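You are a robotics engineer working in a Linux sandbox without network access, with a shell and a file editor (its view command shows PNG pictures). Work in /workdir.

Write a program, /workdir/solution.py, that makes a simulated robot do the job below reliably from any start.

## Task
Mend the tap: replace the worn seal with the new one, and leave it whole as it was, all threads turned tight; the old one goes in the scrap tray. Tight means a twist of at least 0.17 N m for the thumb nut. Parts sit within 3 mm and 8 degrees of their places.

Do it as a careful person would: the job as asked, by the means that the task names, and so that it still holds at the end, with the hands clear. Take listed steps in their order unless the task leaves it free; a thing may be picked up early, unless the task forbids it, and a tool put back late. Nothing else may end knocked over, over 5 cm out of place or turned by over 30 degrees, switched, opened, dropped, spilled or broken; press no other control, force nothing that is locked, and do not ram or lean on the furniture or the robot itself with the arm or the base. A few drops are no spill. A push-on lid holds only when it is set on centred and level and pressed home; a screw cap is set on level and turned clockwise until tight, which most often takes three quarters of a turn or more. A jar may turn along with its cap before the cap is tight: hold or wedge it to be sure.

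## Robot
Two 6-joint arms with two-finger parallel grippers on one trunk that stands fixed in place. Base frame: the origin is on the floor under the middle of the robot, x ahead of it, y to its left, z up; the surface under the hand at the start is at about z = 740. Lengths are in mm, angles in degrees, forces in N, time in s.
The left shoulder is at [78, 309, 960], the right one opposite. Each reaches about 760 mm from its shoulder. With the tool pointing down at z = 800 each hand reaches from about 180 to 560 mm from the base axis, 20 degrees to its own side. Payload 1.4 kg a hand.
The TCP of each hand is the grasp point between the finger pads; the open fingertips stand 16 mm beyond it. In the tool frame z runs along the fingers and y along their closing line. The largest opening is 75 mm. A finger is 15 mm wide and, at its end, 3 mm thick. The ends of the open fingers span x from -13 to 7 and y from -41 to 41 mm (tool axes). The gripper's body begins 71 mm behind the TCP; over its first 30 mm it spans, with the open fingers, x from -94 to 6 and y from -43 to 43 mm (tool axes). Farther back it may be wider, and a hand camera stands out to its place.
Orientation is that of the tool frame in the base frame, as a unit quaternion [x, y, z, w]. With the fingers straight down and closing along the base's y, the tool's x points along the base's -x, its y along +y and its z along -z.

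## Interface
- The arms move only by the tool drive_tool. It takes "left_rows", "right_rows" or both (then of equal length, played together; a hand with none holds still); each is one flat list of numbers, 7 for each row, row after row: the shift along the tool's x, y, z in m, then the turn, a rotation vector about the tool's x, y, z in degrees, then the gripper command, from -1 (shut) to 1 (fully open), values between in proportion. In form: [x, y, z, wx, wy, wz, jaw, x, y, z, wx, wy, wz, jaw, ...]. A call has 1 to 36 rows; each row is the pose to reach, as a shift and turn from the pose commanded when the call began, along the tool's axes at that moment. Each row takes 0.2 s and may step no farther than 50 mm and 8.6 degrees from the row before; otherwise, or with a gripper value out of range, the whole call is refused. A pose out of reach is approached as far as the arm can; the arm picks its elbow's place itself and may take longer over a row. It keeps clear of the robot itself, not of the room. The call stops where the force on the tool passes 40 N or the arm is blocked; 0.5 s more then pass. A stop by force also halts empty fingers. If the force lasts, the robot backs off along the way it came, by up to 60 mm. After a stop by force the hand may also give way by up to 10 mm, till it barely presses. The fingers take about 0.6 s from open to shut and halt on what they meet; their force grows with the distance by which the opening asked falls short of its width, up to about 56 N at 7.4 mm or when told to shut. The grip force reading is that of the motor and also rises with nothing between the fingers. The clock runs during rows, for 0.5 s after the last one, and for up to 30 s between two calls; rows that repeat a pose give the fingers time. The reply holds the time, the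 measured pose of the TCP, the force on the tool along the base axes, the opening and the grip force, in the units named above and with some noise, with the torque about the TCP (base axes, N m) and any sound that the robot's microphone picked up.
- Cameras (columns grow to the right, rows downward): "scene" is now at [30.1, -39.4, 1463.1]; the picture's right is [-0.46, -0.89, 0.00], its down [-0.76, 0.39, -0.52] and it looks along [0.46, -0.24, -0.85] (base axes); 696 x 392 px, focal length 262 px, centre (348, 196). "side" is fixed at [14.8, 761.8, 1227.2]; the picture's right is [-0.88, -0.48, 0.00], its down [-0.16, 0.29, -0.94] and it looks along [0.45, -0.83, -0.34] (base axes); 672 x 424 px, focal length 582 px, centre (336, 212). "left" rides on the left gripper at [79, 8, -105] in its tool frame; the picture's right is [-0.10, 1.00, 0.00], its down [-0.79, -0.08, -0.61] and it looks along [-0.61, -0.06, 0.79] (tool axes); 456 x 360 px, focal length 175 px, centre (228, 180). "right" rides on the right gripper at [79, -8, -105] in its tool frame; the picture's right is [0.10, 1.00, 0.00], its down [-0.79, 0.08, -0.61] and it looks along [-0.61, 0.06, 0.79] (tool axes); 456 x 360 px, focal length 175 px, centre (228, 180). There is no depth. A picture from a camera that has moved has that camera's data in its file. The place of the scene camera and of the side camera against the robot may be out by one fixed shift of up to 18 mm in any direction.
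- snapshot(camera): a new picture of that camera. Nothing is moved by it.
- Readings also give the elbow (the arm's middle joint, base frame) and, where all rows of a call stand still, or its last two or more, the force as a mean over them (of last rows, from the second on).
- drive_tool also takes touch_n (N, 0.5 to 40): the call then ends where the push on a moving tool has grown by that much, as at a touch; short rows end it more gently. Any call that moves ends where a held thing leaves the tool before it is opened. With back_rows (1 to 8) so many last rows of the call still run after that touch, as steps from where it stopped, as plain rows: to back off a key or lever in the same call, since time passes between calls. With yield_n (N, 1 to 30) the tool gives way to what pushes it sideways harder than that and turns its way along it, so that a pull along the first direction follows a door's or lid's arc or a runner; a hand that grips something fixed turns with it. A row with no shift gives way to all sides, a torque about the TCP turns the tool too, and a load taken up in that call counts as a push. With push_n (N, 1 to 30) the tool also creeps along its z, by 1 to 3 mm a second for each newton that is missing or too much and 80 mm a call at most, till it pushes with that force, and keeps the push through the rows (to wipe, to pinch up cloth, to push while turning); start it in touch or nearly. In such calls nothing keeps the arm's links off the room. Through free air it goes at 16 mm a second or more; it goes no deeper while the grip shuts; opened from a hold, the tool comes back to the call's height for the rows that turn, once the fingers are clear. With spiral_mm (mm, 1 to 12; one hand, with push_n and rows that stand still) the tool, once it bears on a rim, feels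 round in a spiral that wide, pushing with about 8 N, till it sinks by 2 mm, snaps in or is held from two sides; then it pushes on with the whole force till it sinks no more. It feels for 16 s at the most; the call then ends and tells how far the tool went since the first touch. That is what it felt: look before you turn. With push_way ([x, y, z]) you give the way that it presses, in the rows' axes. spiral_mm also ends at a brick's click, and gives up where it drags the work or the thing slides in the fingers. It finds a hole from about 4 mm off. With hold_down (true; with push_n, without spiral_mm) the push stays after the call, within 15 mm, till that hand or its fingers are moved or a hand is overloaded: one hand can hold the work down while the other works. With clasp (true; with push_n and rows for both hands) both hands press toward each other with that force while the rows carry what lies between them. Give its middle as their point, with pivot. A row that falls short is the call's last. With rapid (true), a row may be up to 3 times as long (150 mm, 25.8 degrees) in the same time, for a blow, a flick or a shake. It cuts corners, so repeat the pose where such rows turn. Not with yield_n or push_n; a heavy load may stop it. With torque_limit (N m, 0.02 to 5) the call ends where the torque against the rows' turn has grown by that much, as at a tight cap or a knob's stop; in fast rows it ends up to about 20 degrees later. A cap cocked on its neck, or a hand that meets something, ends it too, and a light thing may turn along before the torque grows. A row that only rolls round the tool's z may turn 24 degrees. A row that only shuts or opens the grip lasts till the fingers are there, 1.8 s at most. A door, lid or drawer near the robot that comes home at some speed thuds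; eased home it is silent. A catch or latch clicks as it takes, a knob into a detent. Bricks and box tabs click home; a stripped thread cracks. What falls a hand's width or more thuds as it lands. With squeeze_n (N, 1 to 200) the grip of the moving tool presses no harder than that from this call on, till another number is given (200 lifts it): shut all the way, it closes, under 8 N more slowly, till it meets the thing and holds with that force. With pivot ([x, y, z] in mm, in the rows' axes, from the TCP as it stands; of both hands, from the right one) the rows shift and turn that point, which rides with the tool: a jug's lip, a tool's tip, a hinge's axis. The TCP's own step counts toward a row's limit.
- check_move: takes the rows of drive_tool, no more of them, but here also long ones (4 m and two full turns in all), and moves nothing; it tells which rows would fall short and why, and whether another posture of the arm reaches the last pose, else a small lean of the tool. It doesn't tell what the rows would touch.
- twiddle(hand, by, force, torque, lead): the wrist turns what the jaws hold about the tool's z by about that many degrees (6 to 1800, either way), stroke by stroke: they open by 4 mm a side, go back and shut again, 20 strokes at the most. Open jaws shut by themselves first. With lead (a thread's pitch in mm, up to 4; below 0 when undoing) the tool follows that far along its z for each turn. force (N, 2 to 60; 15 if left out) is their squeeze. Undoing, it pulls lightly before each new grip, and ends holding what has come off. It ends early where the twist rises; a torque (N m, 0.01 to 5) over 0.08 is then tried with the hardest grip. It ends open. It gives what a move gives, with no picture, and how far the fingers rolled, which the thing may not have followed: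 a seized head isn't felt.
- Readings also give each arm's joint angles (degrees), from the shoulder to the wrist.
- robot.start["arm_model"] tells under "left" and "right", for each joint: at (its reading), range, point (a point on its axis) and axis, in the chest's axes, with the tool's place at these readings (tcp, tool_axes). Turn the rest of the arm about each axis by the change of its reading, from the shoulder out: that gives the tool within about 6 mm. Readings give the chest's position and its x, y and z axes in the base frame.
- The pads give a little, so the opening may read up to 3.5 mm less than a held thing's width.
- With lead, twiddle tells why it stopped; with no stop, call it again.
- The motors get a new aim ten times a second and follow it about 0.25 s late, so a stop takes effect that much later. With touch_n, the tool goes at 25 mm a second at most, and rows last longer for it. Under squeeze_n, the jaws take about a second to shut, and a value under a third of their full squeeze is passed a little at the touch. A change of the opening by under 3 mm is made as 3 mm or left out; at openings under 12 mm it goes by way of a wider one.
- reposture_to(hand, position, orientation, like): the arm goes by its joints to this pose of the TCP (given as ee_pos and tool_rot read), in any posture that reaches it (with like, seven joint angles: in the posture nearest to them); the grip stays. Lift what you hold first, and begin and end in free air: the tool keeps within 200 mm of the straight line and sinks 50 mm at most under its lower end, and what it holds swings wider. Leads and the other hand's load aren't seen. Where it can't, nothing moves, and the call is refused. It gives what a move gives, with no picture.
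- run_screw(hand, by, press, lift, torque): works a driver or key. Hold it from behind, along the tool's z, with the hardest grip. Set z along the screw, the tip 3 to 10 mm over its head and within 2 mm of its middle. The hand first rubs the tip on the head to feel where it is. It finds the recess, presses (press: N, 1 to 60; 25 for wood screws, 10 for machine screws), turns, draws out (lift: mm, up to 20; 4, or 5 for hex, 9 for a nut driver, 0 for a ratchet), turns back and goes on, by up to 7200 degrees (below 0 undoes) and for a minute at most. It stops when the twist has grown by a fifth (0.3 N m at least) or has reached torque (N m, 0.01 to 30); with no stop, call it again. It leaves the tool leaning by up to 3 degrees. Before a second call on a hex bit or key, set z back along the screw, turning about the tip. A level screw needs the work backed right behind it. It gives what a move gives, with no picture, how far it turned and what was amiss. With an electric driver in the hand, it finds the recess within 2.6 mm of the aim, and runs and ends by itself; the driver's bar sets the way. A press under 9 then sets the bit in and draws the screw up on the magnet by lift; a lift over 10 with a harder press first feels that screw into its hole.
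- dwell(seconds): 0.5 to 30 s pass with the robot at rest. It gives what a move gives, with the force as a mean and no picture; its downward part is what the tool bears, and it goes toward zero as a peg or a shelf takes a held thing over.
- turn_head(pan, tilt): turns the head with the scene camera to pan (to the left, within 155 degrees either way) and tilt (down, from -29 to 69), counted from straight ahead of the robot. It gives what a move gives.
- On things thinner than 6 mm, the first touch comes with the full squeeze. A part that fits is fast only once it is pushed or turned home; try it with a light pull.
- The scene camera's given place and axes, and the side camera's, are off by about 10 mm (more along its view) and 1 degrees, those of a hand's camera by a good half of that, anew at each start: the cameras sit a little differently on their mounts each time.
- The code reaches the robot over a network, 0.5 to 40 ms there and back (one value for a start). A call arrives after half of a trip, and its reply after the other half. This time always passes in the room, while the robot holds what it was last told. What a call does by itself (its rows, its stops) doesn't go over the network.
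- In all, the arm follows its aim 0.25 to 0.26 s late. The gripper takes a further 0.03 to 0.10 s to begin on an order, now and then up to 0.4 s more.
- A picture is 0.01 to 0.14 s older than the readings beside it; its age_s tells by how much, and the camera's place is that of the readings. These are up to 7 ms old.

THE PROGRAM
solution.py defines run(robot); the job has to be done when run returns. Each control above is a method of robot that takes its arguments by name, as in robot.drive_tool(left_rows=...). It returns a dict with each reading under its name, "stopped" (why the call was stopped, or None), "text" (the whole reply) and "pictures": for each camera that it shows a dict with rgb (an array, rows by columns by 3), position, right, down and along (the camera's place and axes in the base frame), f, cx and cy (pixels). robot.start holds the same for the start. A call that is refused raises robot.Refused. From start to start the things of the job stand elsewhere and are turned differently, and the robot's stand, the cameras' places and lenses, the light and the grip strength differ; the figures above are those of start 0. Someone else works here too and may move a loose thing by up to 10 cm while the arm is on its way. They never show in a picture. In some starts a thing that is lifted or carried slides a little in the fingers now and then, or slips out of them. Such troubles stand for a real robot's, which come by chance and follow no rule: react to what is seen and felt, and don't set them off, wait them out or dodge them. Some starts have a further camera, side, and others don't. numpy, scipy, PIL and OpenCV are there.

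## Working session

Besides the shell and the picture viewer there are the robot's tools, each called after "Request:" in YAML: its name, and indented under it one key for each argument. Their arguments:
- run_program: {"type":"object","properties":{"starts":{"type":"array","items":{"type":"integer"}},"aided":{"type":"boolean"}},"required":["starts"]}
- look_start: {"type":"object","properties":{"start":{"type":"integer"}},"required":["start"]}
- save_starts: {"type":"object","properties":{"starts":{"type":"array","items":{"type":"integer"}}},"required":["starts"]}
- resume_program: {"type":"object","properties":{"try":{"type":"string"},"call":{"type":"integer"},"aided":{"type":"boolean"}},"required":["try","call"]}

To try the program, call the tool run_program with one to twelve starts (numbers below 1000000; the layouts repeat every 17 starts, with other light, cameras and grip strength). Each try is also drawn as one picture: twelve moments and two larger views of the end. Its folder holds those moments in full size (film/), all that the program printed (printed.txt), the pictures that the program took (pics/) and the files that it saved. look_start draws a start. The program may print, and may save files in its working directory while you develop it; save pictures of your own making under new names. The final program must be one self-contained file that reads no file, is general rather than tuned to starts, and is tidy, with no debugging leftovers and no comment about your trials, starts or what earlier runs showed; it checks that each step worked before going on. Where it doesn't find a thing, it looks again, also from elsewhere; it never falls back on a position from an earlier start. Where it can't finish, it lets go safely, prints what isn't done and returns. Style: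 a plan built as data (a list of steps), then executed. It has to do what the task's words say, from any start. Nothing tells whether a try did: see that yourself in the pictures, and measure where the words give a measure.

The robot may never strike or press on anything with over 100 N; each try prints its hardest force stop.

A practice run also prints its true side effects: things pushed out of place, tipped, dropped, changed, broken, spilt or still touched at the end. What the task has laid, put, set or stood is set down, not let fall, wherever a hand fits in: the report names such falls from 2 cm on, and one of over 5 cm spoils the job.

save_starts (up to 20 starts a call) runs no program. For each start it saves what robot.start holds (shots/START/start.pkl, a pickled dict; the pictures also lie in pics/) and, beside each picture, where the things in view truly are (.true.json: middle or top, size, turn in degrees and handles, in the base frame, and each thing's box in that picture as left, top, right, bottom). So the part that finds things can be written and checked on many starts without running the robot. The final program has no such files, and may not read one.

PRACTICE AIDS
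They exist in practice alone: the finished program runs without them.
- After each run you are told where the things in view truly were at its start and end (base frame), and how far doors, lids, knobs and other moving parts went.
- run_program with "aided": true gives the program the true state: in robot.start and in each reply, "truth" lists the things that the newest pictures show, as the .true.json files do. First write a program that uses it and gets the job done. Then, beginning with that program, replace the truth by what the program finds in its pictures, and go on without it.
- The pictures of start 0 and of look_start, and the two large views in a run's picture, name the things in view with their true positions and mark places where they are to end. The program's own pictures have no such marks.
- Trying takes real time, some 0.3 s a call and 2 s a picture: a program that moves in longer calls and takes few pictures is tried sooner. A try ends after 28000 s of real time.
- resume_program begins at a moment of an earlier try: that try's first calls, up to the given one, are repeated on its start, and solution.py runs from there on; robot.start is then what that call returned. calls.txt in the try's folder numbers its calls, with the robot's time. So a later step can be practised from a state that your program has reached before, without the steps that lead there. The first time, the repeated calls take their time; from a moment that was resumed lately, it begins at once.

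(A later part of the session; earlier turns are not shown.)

```bash
cd /workdir && ls && wc -l src/* && cat build.sh && cat dev/lim.py
```

```text
__pycache__
build.sh
dev
pics
runs
shots
solution.py
src
src_019
src_020
src_022
src_023a
src_023b
src_024
start0
  116 src/a_geo.py
  180 src/b_shapes.py
  215 src/c_vision.py
  286 src/d_arm.py
  267 src/e_rig.py
  432 src/f_hands.py
  432 src/g_job.py
 1928 total
#!/bin/bash
# usage: build.sh extra files...
cd /workdir; cat src/[a-z]_*.py "$@" > solution.py; python3 -m py_compile solution.py
LIMIT=2300
```

```bash
cd /workdir && cat src/a_geo* src/b_shapes*
```

```text
"""Mend the filling tap: strip it down to the seal, swap the seal, build it up again and tighten it.

Lengths are in mm and angles in degrees. The work is planned in the stand's frame: its origin lies on the
board under the middle of the tap, z is up, the studs stand along y and the lever is on the side of -x.
The arms are soft and misread their place, so every pose that matters comes from the hand cameras, by
fitting the edges of simple solids to the pictures.
"""
import functools
import itertools
from dataclasses import dataclass

import cv2
import numpy as np
from scipy.ndimage import gaussian_filter1d
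from scipy.spatial.transform import Rotation


class Trouble(Exception):
    """A step did not work."""


class Stopped(Trouble):
    """A move has been cut short."""


class Lost(Trouble):
    """A part is not where it was believed to be."""

    def __init__(self, part):
        super().__init__(f'the {part.name} is not where it was')
        self.part = part


# ---------------------------------------------------------------- poses

UP = np.array([0.0, 0.0, 1.0])


def pose(p=(0, 0, 0), R=None):
    T = np.eye(4)
    T[:3, 3] = p
    if R is not None:
        T[:3, :3] = R
    return T


def inv(T):
    return pose(-T[:3, :3].T @ T[:3, 3], T[:3, :3].T)


def apply(T, P):
    return np.asarray(P, float) @ T[:3, :3].T + T[:3, 3]


def rot(v):
    return cv2.Rodrigues(np.radians(np.asarray(v, float)))[0]


def rotvec(R):
    return Rotation.from_matrix(R[:3, :3]).as_rotvec(degrees=True)


def nudge(T, d, about=None):
    """T turned by d[3:] about a point and shifted by d[:3], all in the outer frame."""
    about = T[:3, 3] if about is None else np.asarray(about, float)
    R = rot(d[3:])
    return pose(R @ (T[:3, 3] - about) + about + d[:3], R @ T[:3, :3])


def gap(A, B):
    """The nudge that takes B to A."""
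    return np.r_[A[:3, 3] - B[:3, 3], rotvec(A[:3, :3] @ B[:3, :3].T)]


def between(poses, step, turn):
    """Poses along straight lines from the first of them through the others, in steps no longer than these."""
    for A, B in zip(poses, poses[1:]):
        d = gap(B, A)
        pieces = int(max(norm(d[:3]) / step, norm(d[3:]) / turn)) + 1
        yield from (nudge(A, d * (k + 1) / pieces) for k in range(pieces))


def raised(T, dz):
    return pose(T[:3, 3] + dz * UP, T[:3, :3])


def flat(x, y, z=0.0, yaw=0.0):
    return pose((x, y, z), rot(yaw * UP))


def yaw_of(T):
    return np.degrees(np.arctan2(-T[0, 1], T[1, 1]))


def lean_of(T):
    return np.degrees(np.arccos(np.clip(T[2, 2], -1, 1)))


def hand_pose(point, yaw, tilt):
    """The fingers down at a point, closing level, reaching out by tilt toward the heading yaw."""
    return pose(point, rot(yaw * UP) @ rot((0, 180 - tilt, 0)))


def wrapped(angle):
    return (angle + 180) % 360 - 180


def both(R):
    """A turn of axes, for shifts and turns alike."""
    return np.kron(np.eye(2), R[:3, :3])


def norm(v):
    return np.linalg.norm(v, axis=-1)


# ---------------------------------------------------------------- shapes

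def oblong(hx, hy, r=0.0, at=(0, 0), n=5):
    corners = np.array([(1, 1), (-1, 1), (-1, -1), (1, -1)], float)
    if r == 0:
        return corners * (hx, hy) + at
    arcs = np.radians(90 * np.arange(4)[:, None] + np.linspace(0, 90, n))
    rounded = (corners * (hx - r, hy - r))[:, None] + r * np.stack([np.cos(arcs), np.sin(arcs)], -1)
    return rounded.reshape(-1, 2) + at


def disc(r, at=(0, 0), n=32):
    a = np.arange(n) * 2 * np.pi / n
    return np.c_[np.cos(a), np.sin(a)] * r * (0.5 + 0.5 / np.cos(np.pi / n)) + at


class Solid:
    """A convex prism or frustum. cue tells how its outline looks in a picture, crease how its inner edges do.

    A hollow one only has an outline: it hides nothing and stands in no hand's way.
    """

    def __init__(self, outline, z0, z1, cue=None, crease=None, top=None, T=None, step=3.0, foot=True, rim=True,
                 hollow=False):
        self.cue, self.crease, self.hollow = cue, crease, hollow
        n = len(outline)
        lo = np.c_[outline, np.full(n, z0)]
        hi = np.c_[outline if top is None else top, np.full(n, z1)]
        after = np.roll(np.arange(n), -1)
        sides = np.cross(lo[after] - lo, hi - lo)
        normals = np.vstack([sides / norm(sides)[:, None], UP, -UP])
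        anchors = np.vstack([lo, hi[0], lo[0]])
        edges = [(hi[i], hi[after[i]], i, n) for i in range(n) if rim]
        edges += [(lo[i], lo[after[i]], i, n + 1) for i in range(n) if foot]
        edges += [(lo[i], hi[i], (i - 1) % n, i) for i in range(n) if z1 - z0 > 3]
        points, tangents, faces = [], [], []
        for a, b, face, other in edges:
            k = max(1, round(norm(b - a) / step))
            points.append(a + (b - a) * ((np.arange(k) + 0.5) / k)[:, None])
            tangents += [(b - a) / norm(b - a)] * k
            faces += [(face, other)] * k
        T = np.eye(4) if T is None else T
        self.points, self.corners = apply(T, np.vstack(points)), apply(T, np.vstack([lo, hi]))
        self.tangents, self.normals = np.array(tangents) @ T[:3, :3].T, normals @ T[:3, :3].T
        self.faces = np.array(faces)
        self.offsets = (self.normals * apply(T, anchors)).sum(1)
        self.sharp = (self.normals[self.faces[:, 0]] * self.normals[self.faces[:, 1]]).sum(1) < 0.6
        self.middle = self.corners.mean(0)
        self.radius = norm(self.corners - self.middle).max()

    def hides(self, eye, P, margin=-0.3):
        """Which of the points P lie behind this solid, grown by margin, as seen from eye."""
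        hidden = np.zeros(len(P), bool)
        rays = P - eye
        near = norm(np.cross(rays, self.middle - eye)) < (self.radius + 3 + margin) * norm(rays)
        slope = rays[near] @ self.normals.T
        with np.errstate(divide='ignore', invalid='ignore'):
            t = (self.offsets + margin - self.normals @ eye) / slope
        enter, leave = np.where(slope < 0, t, -np.inf).max(1), np.where(slope > 0, t, np.inf).min(1)
        hidden[near] = (enter < leave) & (enter < 1) & (leave > 0)
        return hidden

    def distance(self, P):
        return (P @ self.normals.T - self.offsets).max(1)


def spot(r, z, cue, at=(0, 0)):
    """A round mark or opening in a top face."""
    return Solid(disc(r, at, 24), z - 0.1, z + 0.01, cue, foot=False)


STUDS = [(0, 46.0), (0, -46.0)]
STUD_TOP = 104.0
BOARD_THICKNESS = 12.0
SIDEWAYS = pose(R=rot((0, -90, 0)))

BOARD = [Solid(oblong(130, 350), -BOARD_THICKNESS, 0, 'green', step=10)]
BEYOND = Solid(oblong(50, 600, at=(260, 0)), 0, 300, step=300)  # what stands behind the board is left alone
STAND = [
    Solid(oblong(55.2, 75.2, 3.5, n=3), 2.8, 16, 'on green'),
    Solid(oblong(5, 40.4, at=(-43.1, 0)), 17.9, 18, 'light', 'light', foot=False),
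    Solid(disc(16), 16, 36),
    Solid(oblong(23.2, 56.2, 8), 36, 46.1, 'any', 'any'),
    Solid(disc(21.5), 46, 48),
    *(Solid(disc(2.8, at, 12), 48, STUD_TOP, 'any', foot=False) for at in STUDS),
]
TRAY_FLOOR = 4.0
TRAY = [
    Solid(oblong(45.3, 55.4, 12.5), 2.8, 28, 'red', hollow=True),
    Solid(oblong(43, 53, 12), 3, TRAY_FLOOR, step=20),
    *(Solid(oblong(1, 47, at=(x, 0)), 3, 27.5, step=20) for x in (43.6, -43.6)),
    *(Solid(oblong(37, 1, at=(0, y)), 3, 27.5, step=20) for y in (53.7, -53.7)),
]
NUT = [
    Solid(disc(7, n=16), 0, 5, 'any', rim=False),
    Solid(disc(12.2), 5, 16, 'any', rim=False),
    spot(12.1, 16, 'brass'),
    *(Solid(disc(3, n=24), z - 0.05, z + 0.05, 'dark') for z in (0, 16)),
]
NUT_TOP = np.array([np.c_[disc(r, n=24), np.full(24, 16.0)] for r in range(5, 11)])
FLANGE = [
    Solid(oblong(23.2, 56.2, 8), 0.7, 9.7, 'any', 'any'),
    Solid(disc(14), 9, 14, 'any', foot=False),
    Solid(disc(9), 14, 58, 'any', foot=False),
    *(spot(3.1, 9.7, 'dark', at) for at in STUDS),
]
BODY = [
    Solid(disc(23.5), 0, 34.4, 'any', 'any', foot=False),
    spot(7.1, 34.4, 'dark'),
    Solid(disc(7, (18.5, 0), 12), 20, 28.5, T=SIDEWAYS),
    Solid(disc(5.5, (18.5, 0), 6), 28.5, 34.5, T=SIDEWAYS),
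    Solid(oblong(1, 19, at=(-29.5, -11)), 11.5, 25.9, 'any'),
    Solid(oblong(2.8, 29.1, at=(-29.5, -58.4)), 10.8, 26.8, 'red'),
    *(Solid(oblong(9, 16.5, 4, at=(0, y), n=3), 9.6, 25.7, 'any', 'any') for y in (39.7, -39.7)),
    *(Solid(disc(7, at, 20), 0, 34.3, 'any', 'any', foot=False) for at in STUDS),
    *(spot(3.6, 34.3, 'dark', at) for at in STUDS),
]
SEAL = [Solid(disc(18.1), 0, 11.6, 'any', 'any'), spot(9.5, 11.6, 'any')]

# The hand's frame has the tool's axes and lies at the middle of the pads' ends, a little past the TCP.
PADS = pose((-4, 0, 9))
# Sections of a finger in the tool's frame: z, back x, front x, thickness.
FINGER = [(16, -7.5, 2.9, 2.5), (8, -15.3, 3.0, 4.2), (-2, -22.8, 3.2, 5.7), (-14, -30.1, 3.3, 8.5),
          (-30, -38.8, 3.5, 15.3), (-50, -70.0, 3.8, 23.4), (-66, -90.0, 4.0, 30.0)]
FINGERTIP = 17.5  # how far past the TCP a finger touches
CAMERA = (83, 0, -114)  # about where a hand's camera is, in the hand's frame


def fingers(opening):
    solids = []
    for side in (1, -1):
        cuts = [oblong((front - back) / 2, t / 2, at=((front + back) / 2, side * (opening + t) / 2))
                for _, back, front, t in FINGER]
        for i in range(len(FINGER) - 1):
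            solids.append(Solid(cuts[i + 1], FINGER[i + 1][0], FINGER[i][0], 'dark' if i < 4 else None, top=cuts[i],
                                T=inv(PADS), step=1.5, foot=False, rim=i == 0))
    return solids + [Solid(oblong(52, 62, at=(-44, 0)), -130, -58, T=inv(PADS), step=15)]


@functools.lru_cache(maxsize=20)
def hand_cloud(opening):
    """Points all over the fingers, the gripper, its camera and the wrist, in the hand's frame.

    The hollow back of a finger counts as filled in.
    """
    points = []
    for up in np.linspace(0, 1, 22):
        xs = np.linspace(-9 - 85 * up, 3.5, int(14 * up) + 4)
        points += [(x, side * (opening / 2 + share * (2.5 + up * growth)), FINGERTIP - 77.5 * up)
                   for x, growth in zip(xs, np.linspace(16, 26, len(xs))) for share in (0, 0.5, 1) for side in (1, -1)]
    points += itertools.product(range(-96, 9, 8), range(-64, 65, 8), [-68])
    points += itertools.product(range(55, 112, 8), range(-32, 33, 8), range(-135, -86, 12))
    points += [(x, y, z) for x, y in disc(45, (-44, 0), 16) for z in range(-260, -70, 15)]
    return apply(inv(PADS), points)


class Relief:
    """The height of the board and of what stands on it, with each thing grown sideways by a margin."""

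    def __init__(self, parts, margin, ground=0.0):
        self.height = np.full((400, 600), ground - BOARD_THICKNESS, np.float32)
        blocks = [BOARD[0].corners + ground * UP, BEYOND.corners]
        blocks += [apply(part.pose, solid.corners) for part in parts for solid in part.solids if not solid.hollow]
        for corners in sorted(blocks, key=lambda c: c[:, 2].max()):
            if corners[:, 2].max() >= ground - BOARD_THICKNESS:
                hull = cv2.convexHull(self.cells(corners)[:, ::-1].copy())
                cv2.fillConvexPoly(self.height, hull, corners[:, 2].max())
        self.height = cv2.dilate(self.height, cv2.getStructuringElement(cv2.MORPH_ELLIPSE, (margin + 1,) * 2))

    def cells(self, P):
        size = np.array(self.height.shape)
        return np.clip(np.rint(P[:, :2] / 2 + size // 2), 0, size - 1).astype(np.int32)

    def under(self, P):
        return self.height[tuple(self.cells(P).T)]

    def room(self, P):
        return (P[:, 2] - self.under(P)).min()
```

```bash
cd /workdir && cat src/c_vision* src/d_arm*
```

```text
# ---------------------------------------------------------------- pictures

# Weights of red, green and blue that fall from the inside of an outline to its outside.
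CUES = {'green': (-0.5, 1, -0.5), 'on green': (0.5, -1, 0.5), 'red': (1, -0.7, -0.3), 'brass': (0.8, 0.1, -0.9),
        'light': (0.4, 0.3, 0.3), 'dark': (-0.4, -0.3, -0.3)}


class Picture:
    def __init__(self, data):
        self.rgb = np.asarray(data['rgb'])
        self.image = self.rgb.astype(np.float32)
        self.focal = float(data['f'])
        self.centre = np.array([data['cx'], data['cy']], float) - 0.5
        axes = np.column_stack([data['right'], data['down'], data['along']])
        self.read = pose(data['position'], Rotation.from_matrix(axes).as_matrix())
        self.size = np.array(self.rgb.shape[1::-1])
        self.score = 0.0  # how well the board and the stand have been made out in it

    def project(self, P):
        return self.focal * P[..., :2] / np.maximum(P[..., 2:], 1e-3) + self.centre

    def ray(self, uv):
        uv = np.asarray(uv, float)
        return np.concatenate([(uv - self.centre) / self.focal, np.ones(uv.shape[:-1] + (1,))], -1)

    def shows(self, P, margin=3):
        uv = self.project(P)
        return (P[..., 2] > 25) & (uv > margin).all(-1) & (uv < self.size - 1 - margin).all(-1)

    def grain(self):
        """For each of eight directions, how clear an edge across it lies within two pixels (0 to 1)."""
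        smooth = cv2.GaussianBlur(self.image, (0, 0), 0.8)
        gx, gy = (cv2.Sobel(smooth, -1, *order, scale=1 / 8) for order in ((1, 0), (0, 1)))
        light = np.sqrt(np.maximum(smooth.mean(2), 25) / 100)
        across = np.array([norm(gx * np.cos(a) + gy * np.sin(a)) for a in np.arange(8) * np.pi / 8], np.float32)
        clear = np.minimum(across / (12 * light), 1) * (across / (across.max(0) + 0.1)) ** 6
        return np.array([cv2.GaussianBlur(cv2.dilate(layer, np.ones((3, 3))), (0, 0), 1) for layer in clear])

    def sample(self, uv):
        uv = uv.astype(np.float32)
        return cv2.remap(self.image, uv[..., 0], uv[..., 1], cv2.INTER_CUBIC, borderMode=cv2.BORDER_REPLICATE)


def unhidden(P, groups, margin):
    """Which points of the camera's frame no solid hides; groups holds (solids, pose in the camera's frame)."""
    free = np.ones(len(P), bool)
    for solids, T in groups:
        back = inv(T)
        local = apply(back, P)
        for solid in solids:
            if not solid.hollow:
                free[free] = ~solid.hides(back[:3, 3], local[free], margin)
    return free


def outline(pic, solids, T, others=()):
    """The edge points that a thing at T in the camera's frame shows, with their outward normals in the picture."""
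    eye = inv(T)[:3, 3]
    points, tangents, middles, cues = [], [], [], []
    for solid in solids:
        front = (solid.normals @ eye > solid.offsets)[solid.faces]
        for chosen, cue in ((front[:, 0] != front[:, 1], solid.cue), (front.all(1) & solid.sharp, solid.crease)):
            if cue:
                points.append(solid.points[chosen])
                tangents.append(solid.tangents[chosen])
                middles.append(np.tile(solid.middle, (chosen.sum(), 1)))
                cues += [cue] * chosen.sum()
    points = np.vstack(points)
    P = apply(T, points)
    seen = pic.shows(P)
    seen[seen] = unhidden(P[seen], [(solids, T)], -0.3)
    seen[seen] = unhidden(P[seen], others, 0.8)
    planes = np.cross(P, np.vstack(tangents) @ T[:3, :3].T)
    planes *= -np.sign((planes * apply(T, np.vstack(middles))).sum(1))[:, None]
    edges = dict(point=points, uv=pic.project(P), cue=np.array(cues),
                 normal=planes[:, :2] / np.maximum(norm(planes[:, :2]), 1e-9)[:, None])
    return {key: value[seen] for key, value in edges.items()}


def seek(pic, edges, reach):
    """How far along each normal the likeliest edge lies, in pixels, and how clear it is (0 to 1)."""
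    t = np.arange(-reach - 2, reach + 2.01, 0.5)
    line = edges['uv'][:, None] + edges['normal'][:, None] * t[:, None]
    along = (edges['normal'][:, ::-1] * (1, -1))[:, None]
    profile = sum(pic.sample(line + k * along) for k in (-1, 0, 1)) / 3
    fall = -2 * gaussian_filter1d(profile, 1.3, axis=1, order=1)
    strength = norm(fall) / 1.7
    for cue, weights in CUES.items():
        strength[edges['cue'] == cue] = fall[edges['cue'] == cue] @ weights
    strength = strength[:, 3:-3] / np.sqrt(np.maximum(profile.mean((1, 2)), 25) / 100)[:, None]
    t, mid = t[4:-4], strength[:, 1:-1]
    peak = (mid >= strength[:, :-2]) & (mid > strength[:, 2:]) & (mid > 2)
    merit = np.where(peak, np.sqrt(np.abs(mid)) * np.exp(-0.5 * (t / (0.8 * reach)) ** 2), 0)
    best, rows = merit.argmax(1), np.arange(len(merit))
    a, b, c = (strength[rows, best + k] for k in range(3))
    found = merit.max(1) > 0
    offset = t[best] + 0.25 * (a - c) / np.minimum(a - 2 * b + c, -1e-6)
    return np.where(found, offset, 0), np.where(found, np.minimum(b / 8, 1), 0)


def sensitivity(pic, P, normals, about):
    """How far each edge point moves along its normal for a nudge about a point."""
    g = np.c_[normals, -(normals * P[:, :2]).sum(1) / P[:, 2]] * (pic.focal / P[:, 2:])
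    return np.c_[g, np.radians(np.cross(P - about, g))]


class Fit:
    """The pose of a thing in a camera's frame, from its edges and from a guess with the covariance spread.

    Nudges are taken about the thing's origin. score is the share of its visible edges that were found.
    """

    def __init__(self, pic, solids, guess, spread, others=(), start=np.zeros(6)):
        self.T, self.score, self.gain = nudge(guess, start), 0.0, np.zeros((6, 6))
        edges = outline(pic, solids, self.T, others)
        self.count = len(edges['uv'])
        if self.count < 8:
            return
        J = sensitivity(pic, apply(guess, edges['point']), edges['normal'], guess[:3, 3])
        doubt = (1.2 if start.any() else 3) * np.sqrt(np.percentile((J @ spread * J).sum(1), 80))
        belief = np.linalg.inv(spread)
        for reach in [r for r in (30, 22, 16, 11, 8, 6, 4) if r < doubt] + [3, 3, 2, 2]:
            edges = outline(pic, solids, self.T, others)
            coloured = edges['cue'] != 'any'
            if reach > 5 and coloured.sum() > 20:
                edges = {key: value[coloured] for key, value in edges.items()}
            if len(edges['uv']) < 8:
                self.score = 0.0
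                return
            offset, clear = seek(pic, edges, reach)
            goal = edges['uv'] + edges['normal'] * offset[:, None]
            for scale in reach * np.array([0.5, 0.35, 0.25, 0.25]):
                P = apply(self.T, edges['point'])
                miss = ((goal - pic.project(P)) * edges['normal']).sum(1)
                J = sensitivity(pic, P, edges['normal'], self.T[:3, 3])
                weight = 0.25 * clear / (scale * (1 + (miss / scale) ** 2)) ** 2
                self.gain = J.T @ (J * weight[:, None])
                pull = J.T @ (weight * miss) + belief @ gap(guess, self.T)
                self.T = nudge(self.T, np.linalg.solve(self.gain + belief, pull))
            self.score = np.mean((clear > 0.3) & (np.abs(miss) < 0.8))
            self.count = len(miss)


def best_fit(pic, solids, guess, spread, others=()):
    """The best of the fits that begin at the guess and round it, since a fit may halt at the wrong edges."""
    best = Fit(pic, solids, guess, spread, others)
    variances, axes = np.linalg.eigh(spread[:3, :3])
    for variance, axis, far in [(v, a, far) for v, a in zip(variances, axes.T) for far in (1.5, -1.5) if v > 1]:
        if best.score < 0.88:
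            fit = Fit(pic, solids, guess, spread, others, far * spread[:, :3] @ axis / np.sqrt(variance))
            best = fit if fit.score > best.score + 0.02 and fit.count > 0.7 * best.count else best
    return best


def sweep(pic, solids, view, T, reach, others):
    """Slide a thing on the board round T till its edges best meet the picture's; gives the merit and the pose."""
    edges = outline(pic, solids, view @ T, others)
    if len(edges['uv']) < 20:
        return 0.0, T
    step = 2 * norm((view @ T)[:3, 3]) / pic.focal
    shifts = np.array(list(itertools.product(*[np.arange(-reach, reach + step, step)] * 2, [0])))
    few = slice(None, None, len(edges['uv']) // 120 + 1)
    uv = pic.project(apply(view @ T, edges['point'][few]) + (shifts @ view[:3, :3].T)[:, None])
    u, v = np.clip(np.rint(uv), 0, pic.size - 1).astype(int).T
    directions = np.rint(np.arctan2(*edges['normal'][few].T[::-1]) * 8 / np.pi).astype(int) % 8
    merits = pic.grain[directions[:, None], v, u].mean(0)
    return merits.max(), pose(shifts[merits.argmax()]) @ T


def unevenness(pic, rings, others):
    """By what share the brightness changes across rings of points in the camera's frame, where they are seen."""
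    P = rings.reshape(-1, 3)
    seen = (pic.shows(P) & unhidden(P, others, 1.5)).reshape(len(rings), -1).all(0)
    light = np.log(np.maximum(pic.sample(pic.project(rings))[..., 0], 0) + 10)
    return np.percentile(np.ptp(light, axis=0)[seen], 75) if seen.sum() >= 8 else 0.0


def uncovered(pic, groups):
    """Which pixels lie well clear of these groups of solids."""
    mask = np.zeros(pic.size[::-1], np.uint8)
    for solids, T in groups:
        for P in (apply(T, solid.corners) for solid in solids):
            if P[:, 2].min() > 10:
                cv2.fillConvexPoly(mask, cv2.convexHull(np.int32(16 * pic.project(P))), 1, shift=4)
    return cv2.dilate(mask, np.ones((5, 5))) == 0


def greenness(rgb):
    return np.log((np.maximum(rgb[..., 1], 0) + 6) / (np.maximum(rgb[..., 0], 0) + 6))


def brassy(rgb):
    red, green, blue = np.moveaxis(rgb + 6, -1, 0)
    return (red > 1.88 * blue) & (green > 0.52 * red)


class Blot:
    """Something unknown in a picture, at these pixels; area is about its size in square mm."""

    def __init__(self, pic, view, middle, pixels):
        camera = inv(view)
        self.eye, self.ray = camera[:3, 3], camera[:3, :3] @ pic.ray(middle)
        self.area = pixels * (apply(view, self.point(10))[2] / pic.focal) ** 2

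    def point(self, z):
        """The point at the height z that is seen in its middle."""
        return self.eye + self.ray * (z - self.eye[2]) / min(self.ray[2], -0.01)


def spread_of(sigmas, axes):
    """The covariance of a nudge with these errors along and about the given axes."""
    return both(axes) @ np.diag(np.square(sigmas)) @ both(axes).T


# ---------------------------------------------------------------- arms

PLAY = np.array([0.18, 0.08, 0.03, 0.02, 0.07, 0.07])  # how far each link trails its motor's reading
FRICTION = np.array([0.32, 1.15, 0.75, 0.65, 0.6, 0.55]) + PLAY  # how far each link trails its command
SLIP = np.array([0.12, 0.16, 0.3, 0.2, 0.12, 0.15])  # how unevenly each joint comes to rest
SAG = np.array([0.8, 1.5, 1.8, 1.3, 1.0, 0.7])  # the most by which each joint sags; more than that is a touch
STIFFNESS = np.array([80.0, 50, 100, 9.5, 8.5, 10])  # N m a radian
LAG = np.array([0, 0, 0, 0.6, 0.6, 0.6])  # by how many rows the wrist follows later than the arm
PACE = np.array([3.5, 3.5, 5, 5, 6, 7])  # how far each joint turns in a row of a long move
SHOULDER = np.eye(6)[1]
STRAIGHT, BENT = 38.0, 58.0  # the elbow is never straighter than the first, and steadier from the second on
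WIDEST = 75.0


def glide(start, end):
    """Joint angles on a straight way between two sets of them, setting off and arriving gently."""
    share = np.linspace(0, 1, int(1.5 * np.max(np.abs(end - start) / PACE)) + 4)[1:, None]
    return list(start + (end - start) * share ** 2 * (3 - 2 * share))


class Arm:
    """One arm: its kinematics, and moves in the board's frame that lead each joint by its friction."""

    def __init__(self, rig, side, index):
        start = rig.robot.start
        model = start['arm_model'][side]
        chest = pose(start['chest position'], np.transpose(start['chest axes']))
        self.rig, self.robot, self.side = rig, rig.robot, side
        self.sign = 1 if side == 'left' else -1
        self.errors = slice(6 * index, 6 * index + 6)
        self.used = [i for i, (low, high) in enumerate(model['range']) if high > low]
        self.zero = np.array(model['at'])[self.used]
        self.limits = np.array(model['range'])[self.used]
        self.pivots = apply(chest, np.array(model['point'])[self.used])
        axes = np.array(model['axis'])[self.used] @ chest[:3, :3].T
        self.axes = axes / norm(axes)[:, None]
        tool_axes = Rotation.from_matrix(np.transpose(model['tool_axes'])).as_matrix()
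        self.home = chest @ pose(model['tcp'], tool_axes) @ PADS
        self.q, self.slack = np.array(start[side + '_joint angles'], float)[self.used], np.zeros(6)
        self.note(start)
        self.command = self.forward(self.q)[0]
        self.mount_read = inv(Picture(start['pictures'][side]).read) @ self.forward(self.q)[0]
        self.mount, self.mount_score = self.mount_read, 0.0
        self.trail = np.c_[np.zeros(6), FRICTION, np.ones(6)]  # each joint's sag, friction and give under load
        self.trail_spread = np.array([np.diag([0.4, 0.25 * f, 0.25]) ** 2 for f in FRICTION])
        self.trusted = self.trail.copy()  # the same, from before the hand last came near anything
        self.way, self.turned = np.zeros(6), self.q
        self.stale = False  # whether a stop has left the commanded pose in doubt
        self.load = 0.0
        self.jaw = WIDEST
        self.travel = np.zeros(6)

    # ---- kinematics in the base frame

    def forward(self, q):
        """The hand's pose at these joint angles, and its nudge for a degree of each joint."""
        T, axes, pivots = np.eye(4), [], []
        for axis, pivot, angle in zip(self.axes, self.pivots, q - self.zero):
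            axes.append(T[:3, :3] @ axis)
            pivots.append(apply(T, pivot))
            R = rot(axis * angle)
            T = T @ pose(pivot - R @ pivot, R)
        T = T @ self.home
        return T, np.c_[np.radians(np.cross(axes, T[:3, 3] - pivots)), axes].T

    def inverse(self, goal, q):
        """The joint angles near q that come nearest to the goal, and how far off they stay."""
        for _ in range(40):
            T, J = self.forward(q)
            miss = gap(goal, T)
            if norm(miss) < 0.02:
                break
            step = np.linalg.solve(J.T @ J + 1e-3 * np.eye(6), J.T @ miss)
            q = q + step * min(1, 15 / np.abs(step).max())
        return q, norm(miss)

    def read(self, motors):
        self.q = np.clip(self.q, motors - PLAY, motors + PLAY)
        self.slack = self.q - motors

    def note(self, reply):
        q = np.array(reply[self.side + '_joint angles'], float)[self.used]
        T, J = self.forward(q)
        tcp = (T @ inv(PADS))[:3, 3]
        fine = J[:3].T @ np.linalg.solve(J[:3] @ J[:3].T + 10 * np.eye(3), reply[self.side + '_ee_pos'] - tcp)
        self.read(q + fine)
        self.opening = float(reply[self.side + '_opening'])
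        self.force = np.array(reply[self.side + '_force'], float)
        self.torque = np.array(reply[self.side + '_torque'], float)

    # ---- poses in the board's frame

    @property
    def error(self):
        return self.rig.state[self.errors]

    def pose_at(self, q):
        return inv(self.rig.board) @ self.forward(q + self.error)[0]

    @property
    def pose(self):
        return self.pose_at(self.q)

    def joints(self, T, near=None):
        """The readings at which the hand truly is at T, or None."""
        near = np.array([-self.heading(T), 35, 80, 35, 90, 0]) if near is None else near + self.error
        q, miss = self.inverse(self.rig.board @ T, near)
        inside = (q > self.limits[:, 0] + 3) & (q < self.limits[:, 1] - 3)
        return q - self.error if miss < 0.02 and inside.all() and q[2] > 22 else None

    def must_reach(self, T, near=None):
        q = self.joints(T, near)
        if q is None:
            raise Trouble(f'the {self.side} hand cannot reach its goal')
        return q

    def bend(self, *poses):
        """How far the elbow stays bent at all these poses; 0 if one is out of reach."""
        return min(0 if q is None else q[2] for q in map(self.joints, poses))

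    def offset(self, T):
        return T[:2, 3] - apply(inv(self.rig.board), self.pivots[0])[:2]

    def heading(self, T):
        """The direction from the arm's base to a pose."""
        return np.degrees(np.arctan2(*self.offset(T)[::-1]))

    # ---- moves

    def burden(self, q, way):
        """For each joint, what its sag, its friction and its give are multiplied by."""
        levers = np.degrees(self.forward(q)[1][2]) / 1000
        strain = 1 + SHOULDER * 1.5 * (np.abs(levers) - 0.45)
        return np.c_[np.ones(6), way * strain, np.degrees(levers * self.load / STIFFNESS)]

    def drive(self, q, way):
        """The command that draws the joints to q, each coming this way."""
        return q + (self.burden(q, way) * self.trail).sum(1)

    def learn(self, command, moved):
        """Improve what is known of the joints from where they came to rest in free air, or stuck."""
        if self.stale:
            return
        surprise = np.clip(command - self.drive(self.q, self.way), -1, 1)
        stuck = ~moved & (surprise * self.way > 0.2)
        self.trail_spread[stuck, 0, 0] += 0.3 * surprise[stuck] ** 2
        for j in np.flatnonzero(moved | stuck):
            h, P = self.burden(self.q, self.way)[j], self.trail_spread[j]
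            gain = P @ h / (h @ P @ h + SLIP[j] ** 2)
            self.trail[j] += gain * surprise[j]
            P -= np.outer(gain, h @ P)
        self.trail[:, 0] = np.clip(self.trail[:, 0], -SAG, SAG)

    def send(self, commands, jaw=None, **options):
        """Set the fingers to an opening, then play joint commands as rows."""
        jaw = self.jaw if jaw is None else jaw
        pace = 3 if options.get('rapid') else 1
        poses = [self.command] * (jaw != self.jaw)
        poses += between([self.command] + [self.forward(q)[0] for q in commands], 46 * pace, 8.5 * pace)
        for first in range(0, len(poses), 36):
            frame, numbers = PADS @ inv(self.command), []
            for T in poses[first:first + 36]:
                step = frame @ T @ inv(PADS)
                numbers += [*(step[:3, 3] / 1000), *rotvec(step), 2 * jaw / WIDEST - 1]
            before = self.q
            reply = self.robot.drive_tool(**{self.side + '_rows': [float(x) for x in numbers]}, **options)
            self.note(reply)
            self.command, self.jaw = T, jaw
            self.travel += np.abs(self.q - before)
            self.trail_spread[:, 0, 0] += np.minimum(0.004 * norm(self.q - before), 0.25) ** 2
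            if reply['stopped']:
                self.halt(f"was stopped: {reply['stopped']}")

    def halt(self, why):
        self.way, self.stale = np.zeros(6), True
        self.command = self.forward(self.q - self.slack)[0]
        raise Stopped(f'the {self.side} hand {why}')

    def reset(self, T):
        """Go by the joints to a pose in the base frame; from then on the commanded pose is known."""
        tcp = T @ inv(PADS)
        like = np.zeros(7)
        like[self.used] = self.q
        self.note(self.robot.reposture_to(hand=self.side, position=tcp[:3, 3].tolist(), like=like.tolist(),
                                          orientation=Rotation.from_matrix(tcp[:3, :3]).as_quat().tolist()))
        self.command, self.way, self.stale = T, np.zeros(6), False

    def line(self, since, goal, step, turn):
        """Joint angles that take the hand along a straight line."""
        path = [since]
        for T in between([self.pose_at(since), goal], step, turn):
            path.append(self.must_reach(T, path[-1]))
        return path[1:]

    def climb(self, q, z):
        """Joint angles from q up to a height: straight up while the elbow allows, then by the shoulder alone."""
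        path = [q]
        while self.pose_at(q)[2, 3] < z - 1:
            above = self.joints(raised(self.pose_at(q), 10), q)
            q = self.swung(q, 10) if above is None or above[2] < STRAIGHT else above
            path.append(q)
        return path

    def swung(self, q, rise):
        """The joint angles after the shoulder alone has lifted the hand from q."""
        return q + SHOULDER * rise / self.forward(q)[1][2, 1]

    def above(self, T, rise):
        """The pose from which the shoulder alone lowers the hand to T."""
        return self.pose_at(self.swung(self.must_reach(T, self.q), rise))

    def lead(self, path, since):
        """The commands that draw the joints along a path against friction and lag, and then hold its end."""
        commands, at, around = [], since, [since, *path, path[-1]]
        for last, q, coming in zip(around, path, around[2:]):
            moves = np.abs(q - at) > 0.15
            way = np.where(moves, np.sign(q - at), self.way)
            self.turned = np.where(way != self.way, at, self.turned)
            self.way, at = way, np.where(moves, q, at)
            commands.append(self.drive(q, way) + LAG * (coming - last) / 2)
        return commands + [self.drive(path[-1], self.way)]

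    def follow(self, *paths, jaw=None, free=True, **options):
        """Run along paths of joint angles, pausing after each; free tells that the hand ends in free air."""
        before, since, commands = self.q, self.q, []
        for path in filter(len, paths):
            commands += self.lead(path, since)
            since = path[-1]
        if commands:
            self.send(commands + commands[-1:], jaw, **options)
            self.q = self.q - (self.way != 0) * (self.slack + self.way * PLAY)
            if free and not self.stale and norm(gap(self.pose, self.pose_at(since))[:3]) > 25:
                self.halt('is held up')
            if free:
                self.learn(commands[-1], ((self.q - self.turned) * self.way > 0.4) & (np.abs(self.q - before) > 0.4))

    def move(self, goal, step=25.0, turn=5.0, **options):
        """Move along a straight line."""
        self.follow(self.line(self.q, goal, step, turn), **options)

    def dip(self, depth):
        """Lower the hand by the shoulder alone, which keeps it on a known line."""
        self.way = SHOULDER.copy()
        self.send([self.drive(self.swung(self.q, -share * depth), self.way) for share in (0.25, 0.5, 0.75, 1, 1)])

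    def grip(self, jaw, **options):
        """Set the fingers while the joints rest in the middle of their friction."""
        self.way = np.zeros(6)
        self.send([self.drive(self.q, 0)])
        self.send([self.drive(self.q, 0)], jaw, **options)

    def settle(self, goal, within, height, yaw=2.0, point=(0, 0, 0), tries=10, relent=0.14):
        """Bring a point of the hand to where it is at the goal, moving as few joints as will do.

        From the third try on, the tolerances widen by relent with each.
        """
        scale = 1 / np.array([within, within, height, 1.2, 1.2, yaw])
        offset = pose(point)
        urge = np.zeros(6)
        for count in range(tries):
            miss = gap(goal @ offset, self.pose @ offset) * scale
            if max(norm(miss[:2]), abs(miss[2]), norm(miss[3:5]), abs(miss[5])) < 1 + relent * max(count - 1, 0):
                return True
            J = both(inv(self.rig.board)) @ self.forward(self.q + self.error)[1]
            J[:3] += np.radians(np.cross(J[3:].T, self.pose[:3, :3] @ offset[:3, 3])).T
            J *= scale[:, None]
            choices = [(norm(miss) ** 2, ())]
            for joints in map(list, itertools.chain(*(itertools.combinations(range(6), n) for n in range(1, 7)))):
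                step = np.zeros(6)
                step[joints] = np.linalg.lstsq(J[:, joints], miss, rcond=None)[0]
                cost = norm(miss - J @ step) ** 2 + np.sum((J * SLIP)[:, joints] ** 2)
                choices.append((cost, tuple(step)))
            step = np.array(min(choices)[1])
            if not step.any():
                return True
            before, way = self.q, np.sign(step)
            urge = np.where(way == self.way, urge, 0)
            self.way, self.turned = way, before
            command = self.drive(self.q + step + way * urge, way)
            self.send([command] * 3)
            moved = (self.q - before) * way
            self.learn(command, moved > 0.25)
            urge = np.where((way != 0) & (moved < 0.08), urge + 0.2, 0)
        return False
```

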